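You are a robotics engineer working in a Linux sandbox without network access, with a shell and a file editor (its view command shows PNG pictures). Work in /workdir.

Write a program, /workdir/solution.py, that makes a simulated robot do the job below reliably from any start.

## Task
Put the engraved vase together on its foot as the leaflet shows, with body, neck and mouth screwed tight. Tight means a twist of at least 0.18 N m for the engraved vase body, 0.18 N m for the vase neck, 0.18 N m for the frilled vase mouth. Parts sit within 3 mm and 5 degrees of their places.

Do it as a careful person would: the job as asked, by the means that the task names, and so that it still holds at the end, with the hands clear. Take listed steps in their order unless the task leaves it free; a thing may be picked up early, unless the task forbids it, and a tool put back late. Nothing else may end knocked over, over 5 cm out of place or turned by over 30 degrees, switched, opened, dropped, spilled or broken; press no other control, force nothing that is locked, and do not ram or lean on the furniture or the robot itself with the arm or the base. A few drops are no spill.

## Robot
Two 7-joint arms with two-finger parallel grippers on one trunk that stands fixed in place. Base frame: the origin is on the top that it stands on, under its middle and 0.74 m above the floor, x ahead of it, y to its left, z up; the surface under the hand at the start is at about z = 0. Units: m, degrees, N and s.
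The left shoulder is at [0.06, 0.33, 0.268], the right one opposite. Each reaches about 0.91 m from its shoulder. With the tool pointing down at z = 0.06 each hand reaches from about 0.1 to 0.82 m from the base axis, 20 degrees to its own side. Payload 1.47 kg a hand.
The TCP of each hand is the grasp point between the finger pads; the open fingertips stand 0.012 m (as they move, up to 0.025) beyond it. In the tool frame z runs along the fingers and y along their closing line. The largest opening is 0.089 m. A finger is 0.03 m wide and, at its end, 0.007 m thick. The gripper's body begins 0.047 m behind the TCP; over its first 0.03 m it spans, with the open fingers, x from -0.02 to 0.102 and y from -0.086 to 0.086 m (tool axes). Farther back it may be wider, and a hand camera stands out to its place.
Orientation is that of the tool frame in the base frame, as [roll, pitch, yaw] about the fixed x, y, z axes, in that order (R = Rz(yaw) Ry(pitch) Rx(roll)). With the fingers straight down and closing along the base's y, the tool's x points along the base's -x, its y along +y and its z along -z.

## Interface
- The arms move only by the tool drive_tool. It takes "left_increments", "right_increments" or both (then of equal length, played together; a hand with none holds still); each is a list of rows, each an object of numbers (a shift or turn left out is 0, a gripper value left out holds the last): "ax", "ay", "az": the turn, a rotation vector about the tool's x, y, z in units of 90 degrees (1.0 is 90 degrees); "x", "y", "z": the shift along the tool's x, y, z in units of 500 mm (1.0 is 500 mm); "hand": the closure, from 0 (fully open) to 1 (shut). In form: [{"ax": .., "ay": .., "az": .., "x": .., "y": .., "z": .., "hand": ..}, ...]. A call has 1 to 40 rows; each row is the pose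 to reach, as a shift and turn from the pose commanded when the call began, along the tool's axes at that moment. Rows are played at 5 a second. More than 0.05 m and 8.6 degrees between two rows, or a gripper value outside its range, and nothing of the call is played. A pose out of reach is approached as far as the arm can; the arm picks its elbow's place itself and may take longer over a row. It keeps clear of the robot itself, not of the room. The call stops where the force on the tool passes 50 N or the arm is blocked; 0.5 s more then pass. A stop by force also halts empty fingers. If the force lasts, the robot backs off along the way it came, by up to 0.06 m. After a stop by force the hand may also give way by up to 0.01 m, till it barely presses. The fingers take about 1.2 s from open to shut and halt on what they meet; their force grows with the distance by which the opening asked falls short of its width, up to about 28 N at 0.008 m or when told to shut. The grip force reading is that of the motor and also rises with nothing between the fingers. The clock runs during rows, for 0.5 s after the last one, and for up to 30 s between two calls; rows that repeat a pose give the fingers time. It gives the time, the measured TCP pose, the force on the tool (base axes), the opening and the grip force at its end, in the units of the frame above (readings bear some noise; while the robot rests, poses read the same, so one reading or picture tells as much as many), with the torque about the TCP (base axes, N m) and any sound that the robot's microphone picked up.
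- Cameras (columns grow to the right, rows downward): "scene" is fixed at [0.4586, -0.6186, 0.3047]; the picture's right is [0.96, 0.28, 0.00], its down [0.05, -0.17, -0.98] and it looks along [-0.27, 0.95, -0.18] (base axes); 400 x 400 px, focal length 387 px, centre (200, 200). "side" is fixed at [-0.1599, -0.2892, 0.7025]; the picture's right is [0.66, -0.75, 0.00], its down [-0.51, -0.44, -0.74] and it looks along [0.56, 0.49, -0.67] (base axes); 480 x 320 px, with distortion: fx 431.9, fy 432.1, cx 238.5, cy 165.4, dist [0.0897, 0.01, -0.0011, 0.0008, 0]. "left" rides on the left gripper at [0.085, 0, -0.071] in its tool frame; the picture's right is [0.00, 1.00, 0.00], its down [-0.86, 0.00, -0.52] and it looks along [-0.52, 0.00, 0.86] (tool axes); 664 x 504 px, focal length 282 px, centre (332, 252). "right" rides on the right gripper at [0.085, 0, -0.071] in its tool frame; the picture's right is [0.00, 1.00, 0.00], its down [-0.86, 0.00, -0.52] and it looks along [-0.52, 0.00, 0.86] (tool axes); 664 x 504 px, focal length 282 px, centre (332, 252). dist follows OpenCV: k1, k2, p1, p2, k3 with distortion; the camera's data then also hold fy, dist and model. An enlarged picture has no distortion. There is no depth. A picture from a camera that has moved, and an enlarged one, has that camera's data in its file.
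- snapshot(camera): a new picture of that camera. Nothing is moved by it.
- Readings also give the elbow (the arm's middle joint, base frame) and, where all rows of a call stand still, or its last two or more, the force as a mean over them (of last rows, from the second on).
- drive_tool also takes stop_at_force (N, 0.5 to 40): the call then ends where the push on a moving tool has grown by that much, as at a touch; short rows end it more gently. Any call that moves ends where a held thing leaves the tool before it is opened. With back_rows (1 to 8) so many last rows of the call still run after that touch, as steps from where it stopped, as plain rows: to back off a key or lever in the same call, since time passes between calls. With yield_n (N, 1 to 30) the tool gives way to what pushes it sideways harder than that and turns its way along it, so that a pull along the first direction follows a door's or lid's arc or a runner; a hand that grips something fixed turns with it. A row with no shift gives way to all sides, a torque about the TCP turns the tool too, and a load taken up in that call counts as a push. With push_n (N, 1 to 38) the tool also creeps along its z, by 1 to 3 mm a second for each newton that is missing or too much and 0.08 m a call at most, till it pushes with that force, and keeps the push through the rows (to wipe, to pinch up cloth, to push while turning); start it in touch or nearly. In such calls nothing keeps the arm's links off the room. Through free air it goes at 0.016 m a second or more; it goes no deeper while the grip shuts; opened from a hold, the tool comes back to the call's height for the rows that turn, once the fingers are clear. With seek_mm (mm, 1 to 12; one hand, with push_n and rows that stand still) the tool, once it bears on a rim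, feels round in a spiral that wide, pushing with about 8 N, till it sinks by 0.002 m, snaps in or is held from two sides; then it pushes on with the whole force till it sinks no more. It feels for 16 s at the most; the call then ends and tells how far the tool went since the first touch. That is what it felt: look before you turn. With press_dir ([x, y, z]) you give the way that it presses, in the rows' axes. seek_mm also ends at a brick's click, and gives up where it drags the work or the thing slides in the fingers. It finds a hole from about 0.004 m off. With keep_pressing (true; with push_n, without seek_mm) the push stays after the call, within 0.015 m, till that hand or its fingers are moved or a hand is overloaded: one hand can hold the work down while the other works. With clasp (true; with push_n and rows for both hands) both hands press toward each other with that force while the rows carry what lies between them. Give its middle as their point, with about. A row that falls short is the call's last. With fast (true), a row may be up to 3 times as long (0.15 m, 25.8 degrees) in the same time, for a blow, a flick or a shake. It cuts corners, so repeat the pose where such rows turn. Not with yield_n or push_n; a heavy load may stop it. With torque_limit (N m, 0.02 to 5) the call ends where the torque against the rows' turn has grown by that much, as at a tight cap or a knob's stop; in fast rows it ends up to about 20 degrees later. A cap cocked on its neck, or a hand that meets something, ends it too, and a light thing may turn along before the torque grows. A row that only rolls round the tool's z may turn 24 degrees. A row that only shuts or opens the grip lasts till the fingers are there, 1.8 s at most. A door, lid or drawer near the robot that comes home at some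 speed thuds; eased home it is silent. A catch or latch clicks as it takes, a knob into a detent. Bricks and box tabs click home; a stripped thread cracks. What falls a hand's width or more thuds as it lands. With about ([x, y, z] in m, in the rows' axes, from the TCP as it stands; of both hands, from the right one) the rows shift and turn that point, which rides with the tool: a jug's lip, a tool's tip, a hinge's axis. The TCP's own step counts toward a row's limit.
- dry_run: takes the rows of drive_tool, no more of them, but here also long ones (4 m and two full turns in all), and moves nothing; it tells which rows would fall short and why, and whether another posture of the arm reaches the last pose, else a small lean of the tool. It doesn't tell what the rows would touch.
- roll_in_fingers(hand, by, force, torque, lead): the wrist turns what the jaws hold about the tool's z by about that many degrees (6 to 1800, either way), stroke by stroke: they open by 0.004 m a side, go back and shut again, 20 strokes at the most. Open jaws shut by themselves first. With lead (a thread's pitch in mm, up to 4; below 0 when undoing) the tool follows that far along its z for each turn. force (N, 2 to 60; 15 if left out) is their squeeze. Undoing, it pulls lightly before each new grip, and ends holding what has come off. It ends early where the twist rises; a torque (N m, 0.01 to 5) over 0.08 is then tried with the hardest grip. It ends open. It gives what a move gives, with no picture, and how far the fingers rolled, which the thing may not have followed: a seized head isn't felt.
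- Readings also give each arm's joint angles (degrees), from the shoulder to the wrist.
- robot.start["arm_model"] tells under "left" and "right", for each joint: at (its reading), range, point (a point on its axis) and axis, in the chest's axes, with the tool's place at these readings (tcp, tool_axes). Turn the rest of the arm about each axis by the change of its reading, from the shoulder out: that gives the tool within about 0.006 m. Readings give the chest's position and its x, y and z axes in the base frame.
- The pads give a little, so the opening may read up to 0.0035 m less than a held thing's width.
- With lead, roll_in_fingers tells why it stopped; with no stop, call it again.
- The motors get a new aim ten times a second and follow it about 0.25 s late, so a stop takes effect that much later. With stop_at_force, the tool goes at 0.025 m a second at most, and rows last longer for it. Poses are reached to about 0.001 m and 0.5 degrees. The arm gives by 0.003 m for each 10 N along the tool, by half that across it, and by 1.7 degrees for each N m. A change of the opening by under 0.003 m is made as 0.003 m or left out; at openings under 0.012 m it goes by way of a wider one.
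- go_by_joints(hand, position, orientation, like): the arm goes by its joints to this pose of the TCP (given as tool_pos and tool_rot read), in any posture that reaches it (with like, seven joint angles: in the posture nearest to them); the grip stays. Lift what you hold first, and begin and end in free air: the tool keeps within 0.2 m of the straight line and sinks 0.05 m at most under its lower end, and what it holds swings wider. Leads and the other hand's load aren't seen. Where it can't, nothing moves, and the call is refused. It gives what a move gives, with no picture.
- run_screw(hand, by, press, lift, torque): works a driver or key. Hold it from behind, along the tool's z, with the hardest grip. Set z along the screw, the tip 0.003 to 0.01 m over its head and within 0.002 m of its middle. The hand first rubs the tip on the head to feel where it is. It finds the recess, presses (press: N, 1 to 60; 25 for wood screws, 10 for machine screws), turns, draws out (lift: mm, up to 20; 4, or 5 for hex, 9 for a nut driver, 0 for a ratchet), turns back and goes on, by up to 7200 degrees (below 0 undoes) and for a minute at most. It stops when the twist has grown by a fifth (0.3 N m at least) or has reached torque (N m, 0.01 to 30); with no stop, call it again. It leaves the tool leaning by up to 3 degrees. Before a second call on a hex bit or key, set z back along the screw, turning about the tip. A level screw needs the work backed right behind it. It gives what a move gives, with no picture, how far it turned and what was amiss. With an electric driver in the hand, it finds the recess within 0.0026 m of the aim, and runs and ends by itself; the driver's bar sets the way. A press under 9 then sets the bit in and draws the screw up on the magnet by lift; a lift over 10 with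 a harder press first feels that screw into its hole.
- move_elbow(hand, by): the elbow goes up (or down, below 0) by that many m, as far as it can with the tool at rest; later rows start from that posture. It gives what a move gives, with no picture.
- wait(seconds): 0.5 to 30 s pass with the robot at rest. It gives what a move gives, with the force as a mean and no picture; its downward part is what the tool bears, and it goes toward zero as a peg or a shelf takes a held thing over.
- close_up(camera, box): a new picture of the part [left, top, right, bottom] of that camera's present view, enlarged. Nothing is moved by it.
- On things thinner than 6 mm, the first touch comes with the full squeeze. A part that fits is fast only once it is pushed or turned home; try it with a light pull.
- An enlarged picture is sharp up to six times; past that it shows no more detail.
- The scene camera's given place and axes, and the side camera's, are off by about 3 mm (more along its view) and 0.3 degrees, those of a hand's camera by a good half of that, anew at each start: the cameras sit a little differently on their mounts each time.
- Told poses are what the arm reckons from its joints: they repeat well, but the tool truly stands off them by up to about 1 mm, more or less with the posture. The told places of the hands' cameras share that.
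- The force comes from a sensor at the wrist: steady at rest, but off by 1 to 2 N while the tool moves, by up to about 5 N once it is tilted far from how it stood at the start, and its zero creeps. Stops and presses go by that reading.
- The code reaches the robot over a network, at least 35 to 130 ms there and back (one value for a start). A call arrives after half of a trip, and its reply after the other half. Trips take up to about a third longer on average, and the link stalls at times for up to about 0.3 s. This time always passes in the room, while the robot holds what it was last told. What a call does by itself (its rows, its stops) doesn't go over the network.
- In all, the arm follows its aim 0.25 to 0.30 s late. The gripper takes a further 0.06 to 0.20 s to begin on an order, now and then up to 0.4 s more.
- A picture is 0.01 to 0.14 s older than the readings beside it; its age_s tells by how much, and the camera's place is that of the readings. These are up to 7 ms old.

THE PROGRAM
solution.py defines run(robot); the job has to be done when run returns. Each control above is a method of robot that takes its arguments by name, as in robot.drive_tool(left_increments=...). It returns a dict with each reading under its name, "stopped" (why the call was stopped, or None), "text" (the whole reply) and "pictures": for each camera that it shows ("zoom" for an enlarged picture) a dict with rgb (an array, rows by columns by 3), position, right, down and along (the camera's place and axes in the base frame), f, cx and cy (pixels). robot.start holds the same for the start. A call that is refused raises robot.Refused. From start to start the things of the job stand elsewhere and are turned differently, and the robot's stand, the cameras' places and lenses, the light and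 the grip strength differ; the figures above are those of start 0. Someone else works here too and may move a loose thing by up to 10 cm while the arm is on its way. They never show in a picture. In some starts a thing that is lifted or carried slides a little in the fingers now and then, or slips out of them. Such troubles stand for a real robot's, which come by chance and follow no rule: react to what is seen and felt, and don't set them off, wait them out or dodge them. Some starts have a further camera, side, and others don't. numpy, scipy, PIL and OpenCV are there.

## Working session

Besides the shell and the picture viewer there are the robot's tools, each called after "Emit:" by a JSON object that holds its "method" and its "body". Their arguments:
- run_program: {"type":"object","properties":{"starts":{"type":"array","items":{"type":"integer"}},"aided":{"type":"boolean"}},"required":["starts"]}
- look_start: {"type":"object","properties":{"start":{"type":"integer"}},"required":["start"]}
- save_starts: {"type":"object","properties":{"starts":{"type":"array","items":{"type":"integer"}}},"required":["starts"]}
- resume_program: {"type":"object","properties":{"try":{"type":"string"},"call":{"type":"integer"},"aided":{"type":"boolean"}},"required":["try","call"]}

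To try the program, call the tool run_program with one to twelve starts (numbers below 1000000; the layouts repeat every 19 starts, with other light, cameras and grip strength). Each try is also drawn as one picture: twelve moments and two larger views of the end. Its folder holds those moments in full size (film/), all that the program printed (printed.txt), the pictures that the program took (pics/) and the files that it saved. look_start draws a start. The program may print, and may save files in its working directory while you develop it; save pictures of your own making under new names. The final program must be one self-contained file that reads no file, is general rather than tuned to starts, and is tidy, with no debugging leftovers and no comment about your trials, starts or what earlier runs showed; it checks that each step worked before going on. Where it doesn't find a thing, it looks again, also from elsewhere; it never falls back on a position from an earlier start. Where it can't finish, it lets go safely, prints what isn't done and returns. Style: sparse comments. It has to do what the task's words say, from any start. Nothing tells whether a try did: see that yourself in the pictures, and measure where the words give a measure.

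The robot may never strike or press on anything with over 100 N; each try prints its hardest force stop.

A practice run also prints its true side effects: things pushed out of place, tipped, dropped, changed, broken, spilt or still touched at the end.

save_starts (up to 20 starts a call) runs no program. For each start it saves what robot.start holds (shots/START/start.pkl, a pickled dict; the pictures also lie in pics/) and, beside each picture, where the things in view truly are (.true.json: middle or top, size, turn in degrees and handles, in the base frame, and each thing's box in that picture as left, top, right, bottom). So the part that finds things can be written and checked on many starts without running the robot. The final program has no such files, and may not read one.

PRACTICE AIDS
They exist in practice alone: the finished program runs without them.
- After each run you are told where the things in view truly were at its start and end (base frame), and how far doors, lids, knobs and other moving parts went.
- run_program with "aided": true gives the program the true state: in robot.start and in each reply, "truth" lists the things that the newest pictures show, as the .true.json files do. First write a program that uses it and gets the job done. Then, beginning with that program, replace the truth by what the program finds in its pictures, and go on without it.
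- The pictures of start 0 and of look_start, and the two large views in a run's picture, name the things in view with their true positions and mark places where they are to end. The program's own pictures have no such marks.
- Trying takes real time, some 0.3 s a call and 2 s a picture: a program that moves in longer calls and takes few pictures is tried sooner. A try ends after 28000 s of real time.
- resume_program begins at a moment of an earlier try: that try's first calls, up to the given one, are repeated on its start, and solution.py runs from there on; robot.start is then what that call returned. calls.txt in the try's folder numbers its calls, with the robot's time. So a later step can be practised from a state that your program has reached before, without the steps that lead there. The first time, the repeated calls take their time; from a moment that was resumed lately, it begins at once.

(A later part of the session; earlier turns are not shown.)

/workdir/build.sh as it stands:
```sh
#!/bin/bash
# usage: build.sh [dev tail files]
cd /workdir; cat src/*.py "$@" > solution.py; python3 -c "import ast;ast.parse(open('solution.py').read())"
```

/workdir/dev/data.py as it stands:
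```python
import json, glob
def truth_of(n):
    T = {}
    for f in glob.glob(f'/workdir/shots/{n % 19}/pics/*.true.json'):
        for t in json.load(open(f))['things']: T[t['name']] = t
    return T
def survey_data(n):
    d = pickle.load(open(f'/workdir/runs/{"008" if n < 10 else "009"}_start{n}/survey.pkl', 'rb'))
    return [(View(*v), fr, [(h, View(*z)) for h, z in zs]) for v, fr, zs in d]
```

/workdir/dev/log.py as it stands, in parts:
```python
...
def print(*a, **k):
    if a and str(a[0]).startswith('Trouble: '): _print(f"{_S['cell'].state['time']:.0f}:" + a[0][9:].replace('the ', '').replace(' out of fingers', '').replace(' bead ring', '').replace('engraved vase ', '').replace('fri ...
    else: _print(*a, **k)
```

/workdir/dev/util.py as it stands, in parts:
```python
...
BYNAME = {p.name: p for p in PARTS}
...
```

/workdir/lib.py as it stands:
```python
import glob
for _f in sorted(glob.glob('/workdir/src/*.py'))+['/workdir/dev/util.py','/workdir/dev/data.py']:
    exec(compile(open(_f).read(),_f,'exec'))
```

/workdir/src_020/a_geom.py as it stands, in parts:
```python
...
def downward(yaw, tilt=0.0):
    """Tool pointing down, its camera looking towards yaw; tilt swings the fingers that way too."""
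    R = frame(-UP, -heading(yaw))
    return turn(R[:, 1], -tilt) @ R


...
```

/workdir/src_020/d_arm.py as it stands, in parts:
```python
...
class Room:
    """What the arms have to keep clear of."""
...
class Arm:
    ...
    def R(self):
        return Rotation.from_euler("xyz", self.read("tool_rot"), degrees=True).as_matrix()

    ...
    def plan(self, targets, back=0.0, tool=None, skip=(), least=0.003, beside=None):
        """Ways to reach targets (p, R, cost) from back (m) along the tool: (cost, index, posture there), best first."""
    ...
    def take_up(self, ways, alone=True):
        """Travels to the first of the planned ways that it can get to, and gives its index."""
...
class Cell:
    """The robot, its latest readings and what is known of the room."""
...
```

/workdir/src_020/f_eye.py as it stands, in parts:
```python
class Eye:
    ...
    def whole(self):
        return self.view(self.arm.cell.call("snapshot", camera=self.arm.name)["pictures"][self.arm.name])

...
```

View /workdir/runs/021_start3/film.png

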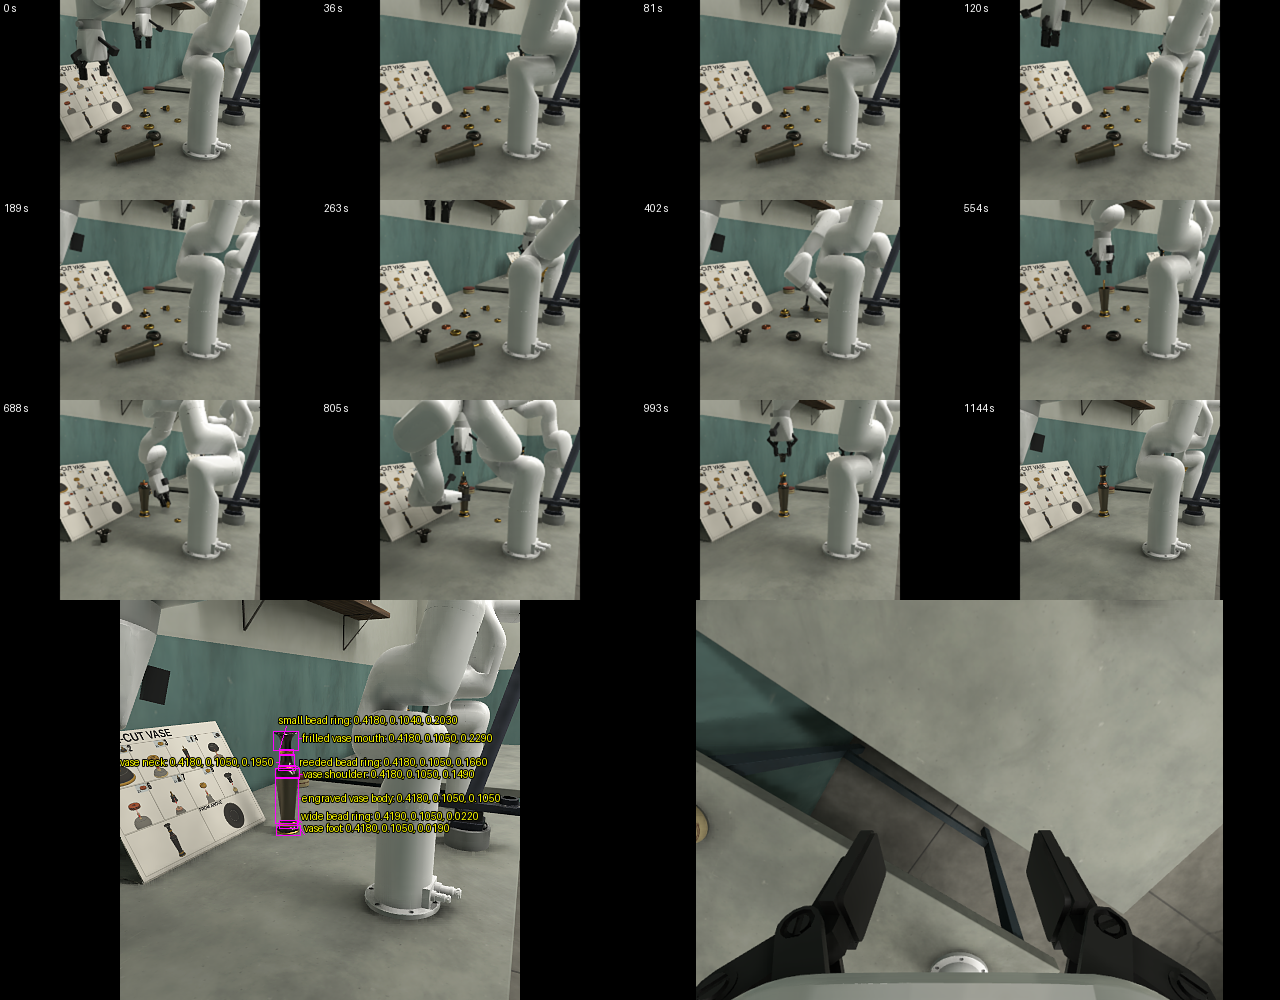

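```bash
cd /workdir && for n in 1 3 9 10 12 14; do echo "== $n"; grep -B2 -m2 "go_by.*stopped" runs/021_start$n/log.txt | sed 's/  */ /g' | cut -c1-300 | head -8; done
```

```text
== 1
 67.1 #35 . r go_by -> [ 382. -680.2 579.3] [174.2, -53.3, -39.8] j7=-8 F=[0.0, 0.0, -0.1] T=[-0.01, 0.0, 0.01] w=88.8 g=0.1 
 69.2 #36 . r go_by -> [ 330.7 -512.3 884.3] [82.3, -76.5, 58.1] j7=-16 F=[0.1, 0.2, -0.2] T=[-0.02, -0.02, -0.02] w=88.8 g=0.1 
 70.8 #37 . r go_by -> [ 602.4 -356.1 666.4] [133.3, -48.1, 54.1] j7=-43 F=[-6.1, -1.7, 0.5] T=[0.02, -0.18, -0.2] w=89.2 g=1.1 stopped (right hand): the force on the tool passed its limit at 154 N (the readings are fr ['stops so far: 1, the hardest at 154 N', 'stopped (right hand): the force on the
--
 91.1 #49 . r go_by -> [ 467.8 -619.5 484.3] [164.1, -38.2, -8.9] j7=-23 F=[0.0, -0.3, 0.0] T=[0.02, -0.01, 0.02] w=88.8 g=0.1 ['stops so far: 1, the hardest at 154 N']
 92.5 #50 . r go_by -> [ 516. -453.7 717.1] [122.4, -43.9, 52.3] j7=-46 F=[0.3, -0.2, 0.0] T=[0.0, 0.02, 0.03] w=88.8 g=0.1 ['stops so far: 1, the hardest at 154 N']
 93.8 #51 . r go_by -> [ 596.1 -369.4 655.9] [128.9, -31.0, 65.2] j7=-57 F=[-3.9, -1.2, 1.7] T=[-0.01, -0.17, -0.11] w=89.5 g=1.5 stopped (right hand): the force on the tool passed its limit at 99 N (the readings are fro ['stops so far: 2, the hardest at 154 N', 'stopped (right hand): the force on t
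== 3
 64.2 #34 . l go_by -> [306.7 682. 268.2] [180.0, -15.1, 54.8] j7=-0 F=[0.1, -0.1, -0.3] T=[0.03, 0.01, 0.01] w=88.7 g=0.1 
 66.8 #35 . r go_by -> [ 440.1 -546.3 664.7] [-130.8, -20.7, -107.1] j7=76 F=[-0.2, 0.8, 0.6] T=[-0.05, 0.09, -0.07] w=88.7 g=0.0 
 68.1 #36 . r go_by -> [ 553.2 -390.4 614.4] [-138.8, -11.6, -89.8] j7=82 F=[-2.3, 1.2, -2.8] T=[-0.15, -0.2, -0.07] w=88.7 g=0.1 stopped (right hand): the force on the tool passed its limit at 646 N (the readings are fr ['stops so far: 1, the hardest at 646 N', 'stopped (right hand): the force on t
--
 87.6 #49 . r go_by -> [ 502.3 -605.1 526.1] [-173.1, -41.8, -30.7] j7=-10 F=[0.0, 0.6, 0.4] T=[-0.06, 0.07, -0.06] w=88.7 g=0.0 ['stops so far: 1, the hardest at 646 N']
 89.1 #50 . r go_by -> [ 537.1 -403.2 795. ] [-178.0, -71.2, 3.3] j7=-21 F=[-0.7, 0.7, 1.4] T=[-0.04, 0.18, -0.11] w=88.7 g=0.1 ['stops so far: 1, the hardest at 646 N']
 90.5 #51 . r go_by -> [ 608. -280.4 738.1] [147.6, -55.6, 56.8] j7=-41 F=[0.1, -2.8, 7.2] T=[0.0, 0.22, -0.02] w=86.9 g=0.0 stopped (right hand): the force on the tool passed its limit at 175 N (the readings are fr ['stops so far: 2, the hardest at 646 N', 'stopped (right hand): the force on the to
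== 9
 180.4 #115 . l drive n1 d=[0. 0. 0.] az=0.0 w=69 -> [306. 682.1 267.5] [-179.9, -15.0, 54.8] j7=-0 F=[0.4, 0.2, -0.2] T=[-0.03, 0.05, 0.01] w=68.9 g=0.2 
 182.2 #116 . r go_by -> [609.3 14.5 630.1] [150.9, 46.7, 137.3] j7=-112 F=[-0.5, 0.3, -0.3] T=[-0.06, -0.07, -0.05] w=68.4 g=0.1 
 183.8 #117 . r go_by -> [ 634.3 -205.9 576.6] [144.4, 8.6, 93.7] j7=-80 F=[-1.3, 1.2, 0.0] T=[-0.13, -0.05, 0.05] w=68.4 g=0.1 stopped (right hand): the force on the tool passed its limit at 70 N (the readings are fro ['stops so far: 1, the hardest at 70 N', 'stopped (right hand): the force on the 
--
 183.8 #117 > recover engraved vase body the right arm stopped on its way: stopped (right hand): the 
 183.8 #117 > survey 
 185.0 #118 . r go_by -> [ 633.1 -205.7 575.8] [144.5, 9.9, 91.1] j7=-77 F=[-0.5, 0.7, 0.8] T=[-0.03, -0.01, -0.05] w=68.4 g=0.0 stopped (right hand): the force on the tool passed its limit at 63 N (the readings are fro ['stops so far: 2, the hardest at 70 N', 'stopped (right hand): the force on the
== 10
 0.0 #0 > look_round vase foot
 0.0 #0 > survey 
 2.0 #1 . r go_by -> [ 648.2 -215.4 517.2] [136.6, 12.7, 102.0] j7=-87 F=[-1.2, 1.8, 0.5] T=[-0.17, -0.13, 0.11] w=88.7 g=0.2 stopped (right hand): the force on the tool passed its limit at 74 N (the readings are fro ['stops so far: 1, the hardest at 74 N', 'stopped (right hand): the force on the to
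 3.3 #2 . r go_by -> [ 620.4 -216.7 568.2] [126.6, 16.0, 103.9] j7=-90 F=[0.3, -0.5, -1.4] T=[0.04, -0.09, 0.08] w=84.7 g=0.0 stopped (right hand): the force on the tool passed its limit at 79 N (the readings are fro ['stops so far: 2, the hardest at 79 N', 'stopped (right hand): the force on the to
== 12
 297.9 #194 . r go_by -> [ 372.9 -215.6 72.4] [-163.8, -10.2, 63.2] j7=-75 F=[0.3, 0.0, 1.0] T=[-0.04, 0.01, 0.0] w=69.4 g=0.0 
 300.1 #195 . r go_by -> [292.3 91.1 205.8] [-176.7, -19.2, 130.7] j7=-89 F=[0.5, 0.1, 0.7] T=[-0.03, 0.03, 0.01] w=69.4 g=0.0 
 301.6 #196 . r go_by -> [193.3 41.5 132.2] [-165.9, -26.8, 143.8] j7=-108 F=[3.1, -0.1, 6.9] T=[-0.11, -0.02, 0.01] w=78.9 g=0.0 stopped (right hand): the force on the tool passed its limit at 108 N (the readings are fr ['stops so far: 1, the hardest at 108 N', 'stopped (right hand): the force on t
--
 371.7 #235 . r go_by -> [ 452.6 -376. 230.6] [-170.3, -7.4, 9.6] j7=-31 F=[0.4, 0.4, 0.6] T=[-0.07, 0.05, -0.01] w=69.7 g=0.0 ['stops so far: 1, the hardest at 108 N']
 375.0 #236 . r go_by -> [355.4 44.4 219.5] [170.0, -17.2, 148.7] j7=-116 F=[0.7, -0.2, 0.7] T=[0.01, 0.06, 0.01] w=69.7 g=0.1 ['stops so far: 1, the hardest at 108 N']
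 376.3 #237 . r go_by -> [189.1 31.4 109.5] [-169.1, -29.2, 150.3] j7=-118 F=[1.3, -0.3, 1.0] T=[0.03, 0.07, -0.02] w=69.7 g=0.0 stopped (right hand): the force on the tool passed its limit at 87 N (the readings are fro ['stops so far: 2, the hardest at 108 N', 'stopped (right hand): the force on th
== 14
 148.3 #91 . r go_by -> [ 509.4 -554.5 487. ] [166.5, -40.5, -12.8] j7=-5 F=[-0.6, -0.5, -0.5] T=[0.04, -0.1, 0.08] w=68.9 g=0.0 
 149.8 #92 . r go_by -> [ 536.8 -284.7 721.3] [131.9, -56.9, 47.2] j7=-12 F=[-1.5, -1.3, -0.5] T=[0.07, -0.18, 0.21] w=68.9 g=0.0 
 151.0 #93 . r go_by -> [ 561.9 -228.4 701.6] [124.7, -47.4, 64.8] j7=-22 F=[-2.4, -1.1, 0.1] T=[0.09, -0.13, 0.18] w=80.1 g=0.1 stopped (right hand): the force on the tool passed its limit at 77 N (the readings are fro ['stops so far: 1, the hardest at 77 N', 'stopped (right hand): the force on the
--
 192.4 #118 . r go_by -> [444.7 225.1 712.5] [114.8, -58.6, 126.5] j7=-37 F=[-3.1, -0.5, 0.3] T=[-0.02, -0.1, -0.33] w=69.2 g=0.1 ['stops so far: 1, the hardest at 77 N']
 194.7 #119 . r go_by -> [ 618.6 -140.6 712.7] [132.4, -60.4, 68.8] j7=-19 F=[-2.5, -1.3, -0.2] T=[0.09, -0.15, 0.09] w=69.2 g=0.2 ['stops so far: 1, the hardest at 77 N']
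 195.8 #120 . r go_by -> [ 615.4 -163.5 718. ] [132.0, -60.5, 66.7] j7=-18 F=[-3.7, 0.0, 2.1] T=[0.0, -0.34, 0.07] w=67.2 g=1.4 stopped (right hand): the force on the tool passed its limit at 63 N (the readings are fro ['stops so far: 2, the hardest at 77 N', 'stopped (right hand): the force on the 
```

```bash
cd /workdir
cat > dev/room.py <<'E'
def run(robot):
    cell = Cell(robot); out = []
    for name, spots in (("right", [(0.25, -0.45, 0.45), (0.25, -0.1, 0.5)]), ("left", [(0.25, 0.15, 0.5), (0.25, 0.5, 0.45)])):
        arm = cell.arms[name]
        for p in spots:
            for yaw, tilt in ((0, 115),):
                ways = arm.plan([(np.array(p), downward(yaw, t), abs(t - tilt) / 20) for t in (tilt, tilt - 15, tilt - 30, tilt - 45)])
                try:
                    arm.take_up(ways); v = arm.eye.whole(); print(name, v.eye.round(3), v.R[:, 2].round(2))
                except Trouble as t: print(t)
_d = Room.distance
def _dist(self, points, skip=()):
    return np.minimum(_d(self, points, skip), np.maximum(0.46 - points[..., 0], 0.42 - points[..., 2]))
Room.distance = _dist
E
./build.sh dev/room.py; python3 - <<'E'
import sys; sys.path.insert(0,'/workdir')
from lib import *
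for n in range(19):
    T=truth_of(n); print(n,{k[:8]:v['centre'] for k,v in T.items() if k not in BYNAME and k!='leaflet'})
print(downward(0,115))
E
```

```text
0 {}
1 {}
2 {'rouge ca': [0.695, -0.4, 0.021]}
3 {'polished': [0.655, 0.76, 0.201]}
4 {}
5 {}
6 {'polished': [0.705, 0.61, 0.201]}
7 {'polished': [0.705, 0.76, 0.201]}
8 {'rouge ca': [0.645, -0.45, 0.021]}
9 {'rouge ca': [0.695, -0.35, 0.021]}
10 {'polished': [0.655, 0.76, 0.201]}
11 {}
12 {}
13 {'rouge ca': [0.645, -0.4, 0.021]}
14 {}
15 {'polished': [0.655, 0.81, 0.201]}
16 {'polished': [0.705, 0.76, 0.201]}
17 {}
18 {'rouge ca': [0.695, -0.4, 0.021]}
[[ 0.4226  0.      0.9063]
 [ 0.      1.      0.    ]
 [-0.9063  0.      0.4226]]
```

```bash
cd /workdir && ls && wc -l src/* && cat dev/room.py && cat build.sh
```

```text
base.py
build.sh
dev
grid.py
kin.py
lg.sh
lib.py
mont.py
pics
runs
shape.py
shots
solution.py
src
src_020
src_ctx2
start0
tr.py
tw.py
v
   69 src/a_geom.py
  174 src/b_parts.py
  119 src/c_kin.py
  278 src/d_arm.py
  212 src/e_view.py
   61 src/f_eye.py
  160 src/g_find.py
  282 src/h_hand.py
  351 src/i_build.py
 1706 total
def run(robot):
    cell = Cell(robot); out = []
    for name, spots in (("right", [(0.25, -0.45, 0.45), (0.25, -0.1, 0.5)]), ("left", [(0.25, 0.15, 0.5), (0.25, 0.5, 0.45)])):
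        arm = cell.arms[name]
        for p in spots:
            for yaw, tilt in ((0, 115),):
                ways = arm.plan([(np.array(p), downward(yaw, t), abs(t - tilt) / 20) for t in (tilt, tilt - 15, tilt - 30, tilt - 45)])
                try:
                    arm.take_up(ways); v = arm.eye.whole(); print(name, v.eye.round(3), v.R[:, 2].round(2))
                except Trouble as t: print(t)
_d = Room.distance
def _dist(self, points, skip=()):
    return np.minimum(_d(self, points, skip), np.maximum(0.46 - points[..., 0], 0.42 - points[..., 2]))
Room.distance = _dist
#!/bin/bash
# usage: build.sh [dev tail files]
cd /workdir; cat src/*.py "$@" > solution.py; python3 -c "import ast;ast.parse(open('solution.py').read())"
```

```bash
cd /workdir && cat src/a_geom.py src/b_parts.py src/c_kin.py
```

```text
import cv2
import numpy as np
from scipy import ndimage
from scipy.optimize import least_squares
from scipy.spatial.transform import Rotation

UP = np.array([0.0, 0.0, 1.0])
FULL = 0.0888
HANDS = ("left", "right")
OTHER = {"left": "right", "right": "left"}
AREA = np.array([(-0.02, -0.46), (0.64, 0.68)])
LEAFLET_HALF = 0.21


# ---------------------------------------------------------------- geometry

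def unit(v):
    v = np.asarray(v, float)
    return v / np.maximum(np.linalg.norm(v, axis=-1, keepdims=True), 1e-12)


def length(v):
    return float(np.linalg.norm(v))


def angle(a, b):
    return float(np.degrees(np.arccos(np.clip(unit(a) @ unit(b), -1, 1))))


def heading(degrees):
    return np.array([np.cos(np.radians(degrees)), np.sin(np.radians(degrees)), 0.0])


def bearing(v):
    return float(np.degrees(np.arctan2(v[1], v[0])))


def turn(axis, degrees):
    return Rotation.from_rotvec(unit(axis) * np.radians(degrees)).as_matrix()


def align(a, b):
    """The smallest rotation that takes direction a to b."""
    axis = np.cross(a, b)
    return turn(axis if length(axis) > 1e-9 else frame(a)[:, 0], angle(a, b))


def frame(z, x=None):
    z = unit(z)
    x = np.eye(3)[np.argmin(np.abs(z))] if x is None else np.asarray(x, float)
    x = unit(x - z * (x @ z))
    return np.column_stack([x, np.cross(z, x), z])


def downward(yaw, tilt=0.0):
    """Tool pointing down, its camera looking towards yaw; tilt swings the fingers that way too."""
    R = frame(-UP, -heading(yaw))
    return turn(R[:, 1], -tilt) @ R


def fingertip(width):
    """How far the fingertips stand beyond the TCP at an opening."""
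    return float(np.sqrt(0.055 ** 2 - (0.0355 - (FULL - width) / 2) ** 2) - 0.030)


def segment_distance(points, a, b):
    ab = b - a
    t = np.clip((points - a) @ ab / max(ab @ ab, 1e-12), 0, 1)
    return np.linalg.norm(points - a - t[..., None] * ab, axis=-1)


# ---------------------------------------------------------------- parts

class Pose:
    """The middle of a part's underside and the direction of its axis."""

    def __init__(self, p, axis=UP):
        self.p, self.axis = np.array(p, float), unit(axis)

    def at(self, height):
        return self.p + height * self.axis

    def into(self, p, R):
        return Pose(R.T @ (self.p - p), R.T @ self.axis)

    def out_of(self, p, R):
        return Pose(p + R @ self.p, R @ self.axis)


class Part:
    """A turned part, given by its section: (radius, height) in mm, outwards from the underside."""

    CELL, BELOW = 0.00025, 200

    def __init__(self, name, section):
        self.name = name
        self.section = np.array(section, float) / 1000
        self.radius, self.height = self.section.max(0)
        run = unit(np.roll(self.section, -1, 0) - self.section)
        self.normals = np.c_[run[:, 1], -run[:, 0]]
        before = np.roll(run, 1, 0)
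        self.bends = np.degrees(np.arctan2(before[:, 0] * run[:, 1] - before[:, 1] * run[:, 0], (before * run).sum(1)))
        solid = np.zeros((int(self.height / self.CELL) + 2 * self.BELOW, 320), np.uint8)
        cv2.fillPoly(solid, [np.round(16 * (self.section / self.CELL + [0, self.BELOW])).astype(np.int32)], 1, shift=4)
        self.field = (ndimage.distance_transform_edt(solid == 0) - ndimage.distance_transform_edt(solid)) * self.CELL

    def distance(self, points, pose):
        d = points - pose.p
        z = d @ pose.axis
        row, col = z / self.CELL + self.BELOW, np.sqrt(np.maximum((d * d).sum(-1) - z * z, 0)) / self.CELL
        i, j = np.clip(row, 0, len(self.field) - 1), np.minimum(col, self.field.shape[1] - 1)
        near, beyond = self.field[np.round(i).astype(int), np.round(j).astype(int)], np.hypot(row - i, col - j)
        return near + 0.9 * beyond * self.CELL

    def balls(self, pose):
        """Balls (x, y, z, radius) that about cover the part."""
        balls = []
        for z in np.linspace(0.004, self.height - 0.004, 1 + int(np.ceil((self.height - 0.008) / 0.025))):
            r = max(0.004, self.radius_at(z) - 0.004)
            rim = frame(pose.axis) @ np.array([heading(a) for a in range(0, 360, 45)]).T
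            balls += [(*point, 0.005) for point in pose.at(z) + r * rim.T]
        return np.array(balls)

    def radius_at(self, z):
        row = self.field[int(round(np.clip(z, 0.0005, self.height - 0.0005) / self.CELL)) + self.BELOW]
        return np.nonzero(row < 0)[0].max() * self.CELL

    def rims(self, pose):
        """Points on the circles of the section's corners."""
        spokes = np.array([heading(a) for a in range(0, 360, 30)]) @ frame(pose.axis).T
        return np.concatenate([pose.at(z) + r * spokes for r, z in self.section])

    def rest_tilt(self, pose):
        return min(RESTS[self], key=lambda tilt: abs(tilt - angle(pose.axis, UP)))

    def rest_height(self, tilt):
        return float((self.section @ [np.sin(np.radians(tilt)), -np.cos(np.radians(tilt))]).max())

    def at_rest(self, spot, tilt=0.0, yaw=0.0):
        """The pose on the table with the middle over a spot."""
        axis = np.cos(np.radians(tilt)) * UP + np.sin(np.radians(tilt)) * heading(yaw)
        return Pose(np.r_[(spot - axis * self.height / 2)[:2], self.rest_height(tilt)], axis)

    def hides(self, pose, points, eye):
        """Which points lie behind this part as seen from eye."""
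        rays = unit(eye - points)
        reach = np.hypot(self.radius, self.height / 2)
        middle = ((pose.at(self.height / 2) - points) * rays).sum(1)
        steps = middle[:, None] + np.arange(-reach, reach, 0.001)
        inside = self.distance(points[:, None] + steps[..., None] * rays[:, None], pose) < -1.1 * self.CELL
        return (inside & (steps > 0.001)).any(1)

    def edges(self, pose, eye, spacing):
        """Points and tangents of the creases and the outline that face eye, and which are outline."""
        R = frame(pose.axis, eye - pose.p + 1e-9)
        far, _, high = R.T @ (eye - pose.p)
        points, tangents, outline = [], [], []
        for i, (r, z) in enumerate(self.section):
            normal, last = self.normals[i], self.normals[i - 1]
            if r > 0.001:
                count = max(12, int(2 * np.pi * r / spacing))
                a = (np.arange(count) + 0.5) * 2 * np.pi / count
                front, behind = (n[0] * (far * np.cos(a) - r) + n[1] * (high - z) > 0 for n in (normal, last))
                rim = (front != behind) & (self.bends[i] > 0)
                keep = rim | (front & behind & (abs(self.bends[i]) > 35))
                a = a[keep]
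                points.append(np.c_[r * np.cos(a), r * np.sin(a), np.full(len(a), z)])
                tangents.append(np.c_[-np.sin(a), np.cos(a), 0 * a])
                outline.append(rim[keep])
            step = self.section[(i + 1) % len(self.section)] - (r, z)
            graze = (normal[0] * r + normal[1] * (z - high)) / (normal[0] * far + 1e-12)
            count = int(round(length(step) / spacing))
            if normal[0] > 0.05 and abs(graze) < 1 and count:
                along = (r, z) + ((np.arange(count) + 0.5) / count)[:, None] * step
                for side in (-1, 1):
                    out = np.array([[graze, side * np.sqrt(1 - graze ** 2), 0], UP])
                    points.append(along @ out)
                    tangents.append(np.tile(unit(step) @ out, (count, 1)))
                    outline.append(np.ones(count, bool))
        return pose.p + np.concatenate(points) @ R.T, np.concatenate(tangents) @ R.T, np.concatenate(outline)


class Stack(Part):
    """The vase as far as it is built."""

    def __init__(self, parts):
        self.name, self.parts = "vase", parts
        self.section = np.concatenate([part.section + (0, SEAT[part]) for part in parts])
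        self.radius, self.height = self.section.max(0)
        self.field = np.full((int(self.height / self.CELL) + 2 * self.BELOW + 1, 320), 0.05)
        for part in parts:
            rows = self.field[int(SEAT[part] / self.CELL):][:len(part.field)]
            np.minimum(rows, part.field, out=rows)

    def edges(self, pose, eye, spacing):
        each = [part.edges(Pose(pose.at(SEAT[part]), pose.axis), eye, spacing) for part in self.parts]
        return tuple(np.concatenate(arrays) for arrays in zip(*each))


SECTIONS = {
    "vase foot": [
        (0, 0), (27.5, 0), (28.7, 0.7), (29.1, 2.2), (28.7, 3.7), (27.1, 4.5), (26.35, 8.1), (24.55, 12.2),
        (21.35, 16.1), (7.95, 16.1), (7.95, 36), (6.5, 38), (0, 38)],
    "wide bead ring": [
        (9.55, 0), (20.85, 0), (22.5, 2.4), (23, 5.5), (22.5, 8.6), (20.85, 11), (9.55, 11), (8.55, 10), (8.55, 1)],
    "engraved vase body": [
        (9.35, 0), (17.9, 0), (18.1, 13), (20.5, 38), (23.3, 70), (28.65, 116.6), (25.8, 116.6), (20, 60),
        (3.95, 60), (3.95, 154), (2.5, 156), (0, 156), (0, 12), (8.35, 12), (8.35, 1.1)],
    "vase shoulder": [
        (5.6, 0), (23.6, 0), (25.6, 2.8), (25.6, 5.5), (28.9, 5.5), (29.1, 9.1), (28.5, 13.65), (26.25, 18.6),
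        (23.6, 22.15), (20.9, 24.8), (4.55, 24.8), (4.55, 1.1)],
    "reeded bead ring": [
        (5.55, 0), (18.1, 0), (19.5, 0.85), (19.9, 1.65), (19.9, 7.85), (19.5, 8.65), (18.1, 9.5), (5.55, 9.5),
        (4.55, 8.5), (4.55, 1)],
    "vase neck": [
        (5.35, 0), (17.45, 0), (15.9, 4.2), (14.3, 9.15), (13.15, 16.2), (12.75, 27), (3.97, 27), (3.97, 47),
        (2.5, 49), (0, 49), (0, 10), (4.3, 10), (4.3, 1.05)],
    "small bead ring": [
        (5.55, 0), (14.35, 0), (16.05, 2.6), (16.5, 5.5), (16.05, 8.4), (14.35, 11), (5.55, 11), (4.55, 10), (4.55, 1)],
    "frilled vase mouth": [
        (5.35, 0), (12.55, 0), (12.15, 9.6), (13.5, 19.9), (15.8, 26.7), (18.85, 31.75), (23.35, 36.1), (28.8, 39),
        (28.7, 40), (22.6, 37.4), (18.2, 32.9), (14.7, 27.7), (12.3, 18.9), (0, 18.9), (0, 12), (4.3, 12), (4.3, 1.05)],
}
PARTS = [Part(name, section) for name, section in SECTIONS.items()]
FOOT, WIDE, BODY, SHOULDER, REEDED, NECK, SMALL, MOUTH = PARTS

# Height of each part's underside in the finished vase, and of the stud's tip that it goes onto.
SEAT = dict(zip(PARTS, np.cumsum([0, 16.1, 11, 111.4, 24.8, 9.5, 27, 11]) / 1000))
CARRIER = {WIDE: FOOT, BODY: FOOT, SHOULDER: BODY, REEDED: BODY, NECK: BODY, SMALL: NECK, MOUTH: NECK}
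TIP = {part: SEAT[carrier] + carrier.height for part, carrier in CARRIER.items()}
BUILT = {part: Stack(PARTS[:i + 1]) if i else FOOT for i, part in enumerate(PARTS)}
BRASS = {FOOT: True, WIDE: True, SHOULDER: False, REEDED: True, SMALL: True, MOUTH: False}
PITCH = {BODY: 0.0015, NECK: 0.00125, MOUTH: 0.00125}
THREAD = 1080  # degrees from a thread's first touch to the seat
# Taken from above: the fingertips' height over the part's underside, and its width there.
TOP_GRIP = {FOOT: (0.020, 0.0159), WIDE: (0.002, 0.046), BODY: (0.097, 0.0574), SHOULDER: (0.0065, 0.0582),
            REEDED: (0.002, 0.0398), NECK: (0.014, 0.0267), SMALL: (0.0022, 0.033), MOUTH: (0.026, 0.0584)}
# The tilts at which a part can rest on the table.
RESTS = {**dict.fromkeys([*PARTS, *BUILT.values()], (0,)), BODY: (0, 84.7), SHOULDER: (0, 180), NECK: (0, 99.9), MOUTH: (0, 66.9, 180)}
# Taken at a slant: the heights at which the pads may bear, and how deep between them that spot may lie.
HOLDS = {FOOT: ((0.026,), 0.006), WIDE: ((0.0055,), 0.004), BODY: ((0.045,), 0.014), SHOULDER: ((0.0095,), 0.007),
         REEDED: ((0.005,), 0.004), NECK: ((0.015, 0.017, 0.019, 0.021), 0.008), SMALL: ((0.0055,), 0.004),
         MOUTH: ((0.039,), 0.012)}


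# ---------------------------------------------------------------- kinematics

def hand_balls(width):
    """Balls (x, y, z, radius) in the tool frame that cover the gripper at an opening."""
    tip = fingertip(width)
    balls = []
    for side in (-1, 1):
        for x in (-0.011, 0.0, 0.011):
            balls += [(x, side * (width / 2 + 0.004), tip - dz, 0.005) for dz in (0.004, 0.016, 0.030)]
        balls += [(0, side * (width / 2 + 0.009), tip - dz, 0.009) for dz in (0.016, 0.030)]
        balls += [(0, side * (width / 2 + 0.012), tip - 0.045, 0.013),
                  (0, side * (width / 2 + 0.030), tip - 0.072, 0.016),
                  (0, side * 0.028, -0.070, 0.029), (0, side * 0.02, -0.115, 0.037)]
    balls += [(0, 0, -0.070, 0.027), (0, 0, -0.160, 0.045), (-0.042, 0, -0.100, 0.028),
              (0.085, 0, -0.077, 0.022), (0.055, 0, -0.100, 0.013)]
    return np.array(balls)


def rolled_balls(width):
    """Balls that cover the gripper at any roll."""
    balls = hand_balls(width)
    balls = balls[(balls[:, 0] >= 0) & (balls[:, 1] >= 0)]
    return np.vstack([np.c_[balls[:, :3] @ turn(UP, a), balls[:, 3]] for a in range(0, 360, 30)])


HAND_HULL = np.array([(0, -0.04, -0.005, 0.03), (0, 0.04, -0.005, 0.03), (0, -0.04, -0.06, 0.045), (0, 0.04, -0.06, 0.045),
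                      (0, 0, -0.11, 0.07), (0, 0, -0.16, 0.045), (0.075, 0, -0.085, 0.035)])


class Chain:
    """One arm's joints, for batches of postures (radians)."""

    def __init__(self, model, chest):
        self.zero = np.radians(model["at"])
        self.limits = np.radians(model["range"])
        self.points = np.array(model["point"]) + chest
        self.axes = unit(model["axis"])
        self.tcp = np.array(model["tcp"]) + chest
        self.tool = Rotation.from_matrix(np.array(model["tool_axes"]).T).as_matrix()
        self.shoulder = self.points[0]
        self.sense = float(np.sign(self.axes[0, 2]))
        self.roll_sense = float(np.sign(self.axes[6] @ self.tool[:, 2]))
        self.skew = np.array([np.cross(np.eye(3), a) for a in self.axes])

    def forward(self, q):
        q = np.atleast_2d(q)
        R, t = np.tile(np.eye(3), (len(q), 1, 1)), np.zeros((len(q), 3))
        points, axes = [], []
        for i, K in enumerate(self.skew):
            points.append(R @ self.points[i] + t)
            axes.append(R @ self.axes[i])
            a = (q[:, i] - self.zero[i])[:, None, None]
            R = R @ (np.eye(3) + np.sin(a) * K + (1 - np.cos(a)) * (K @ K))
            t = points[-1] - R @ self.points[i]
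        return R @ self.tcp + t, R @ self.tool, np.stack(points, 1), np.stack(axes, 1)

    def jacobian(self, q):
        p, R, points, axes = self.forward(q)
        J = np.concatenate([np.cross(axes, p[:, None] - points), 0.3 * axes], 2)
        return p, R, J.transpose(0, 2, 1)

    def solve(self, p, R, q, rounds=30):
        """The postures next to q that reach the poses, and which of them do."""
        q = np.array(np.atleast_2d(q))
        for _ in range(rounds):
            at, turned, J = self.jacobian(q)
            twist = Rotation.from_matrix(R @ turned.transpose(0, 2, 1)).as_rotvec()
            error = np.concatenate([p - at, 0.3 * twist], 1)
            miss = np.linalg.norm(error, axis=1)
            if miss.max() < 2e-5:
                break
            damping = (1e-5 + 0.02 * miss ** 2)[:, None, None] * np.eye(6)
            step = (J.transpose(0, 2, 1) @ np.linalg.solve(J @ J.transpose(0, 2, 1) + damping,
                                                           error[..., None]))[..., 0]
            q += step / np.maximum(1, np.abs(step).max(1, keepdims=True) / 0.5)
            q = np.clip(q, self.limits[:, 0] + 0.02, self.limits[:, 1] - 0.02)
        return q, miss < 3e-4

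    def seeds(self, p, R):
        """Plain elbow-up postures to start the search for a pose from."""
        wrist = p - 0.25 * R[:, 2] - self.shoulder
        swing = np.arctan2(wrist[1], wrist[0])
        out = []
        for elbow in (0.0, -0.6, 0.6, -1.2, 1.2):
            q = np.array([self.sense * swing - 0.7 * elbow, -0.1, elbow, 2.2, 0.0, 1.0, 0.0])
            if np.hypot(*wrist[:2]) < 0.25:
                q[1] = -0.7
            spin = np.arange(-2.5, 2.6, 0.5)
            options = np.array([np.r_[q[:4], roll, bend, last] for roll in (-1.2, 0.0, 1.2)
                                for bend in (0.4, 1.0, 1.6) for last in spin])
            fit = np.einsum("nij,ij->n", self.forward(options)[1], R) - 0.2 * np.abs(options[:, 4])
            out.append(options[np.argmax(fit)])
        return np.array(out)

    def room(self, q):
        """Angle left to the nearest joint limit."""
        return np.minimum(q - self.limits[:, 0], self.limits[:, 1] - q).min(-1)

    def strain(self, q):
        """How awkward the postures are."""
        q = np.atleast_2d(q)
        spare = np.minimum(q - self.limits[:, 0], self.limits[:, 1] - q)
        least = np.linalg.svd(self.jacobian(q)[2], compute_uv=False)[:, -1]
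        return (6 * (np.maximum(0, 0.5 - spare) ** 2).sum(1) + 0.25 * q[:, 2] ** 2 + 0.1 * q[:, 4] ** 2
                + 0.02 * q[:, 6] ** 2 + 20 * np.maximum(0, 0.1 - least))

    def balls(self, q, tool_balls):
        """Centres (posture, ball, 3) and radii: upper arm 0-3, forearm 4-8, wrist 9-11, then the hand."""
        p, R, points, axes = self.forward(q)
        shoulder, upper, elbow, wrist = points[:, 1], points[:, 2], points[:, 3], points[:, 4]
        fore = unit(axes[:, 4] * np.einsum("ni,ni->n", axes[:, 4], wrist - elbow)[:, None])
        centres = [shoulder + t * (upper - shoulder) for t in (0.0, 0.33, 0.66)] + [elbow]
        centres += [wrist - d * fore for d in (0.30, 0.23, 0.16, 0.08, 0.0)]
        centres += [points[:, 6] - d * R[:, :, 2] for d in (0.10, 0.055)] + [(wrist + points[:, 6]) / 2]
        radii = [0.085, 0.075, 0.065, 0.09, 0.075, 0.055, 0.06, 0.07, 0.075, 0.052, 0.047, 0.055]
        hand = p[:, None] + np.einsum("nij,bj->nbi", R, tool_balls[:, :3])
        return np.concatenate([np.stack(centres, 1), hand], 1), np.r_[radii, tool_balls[:, 3]]
```

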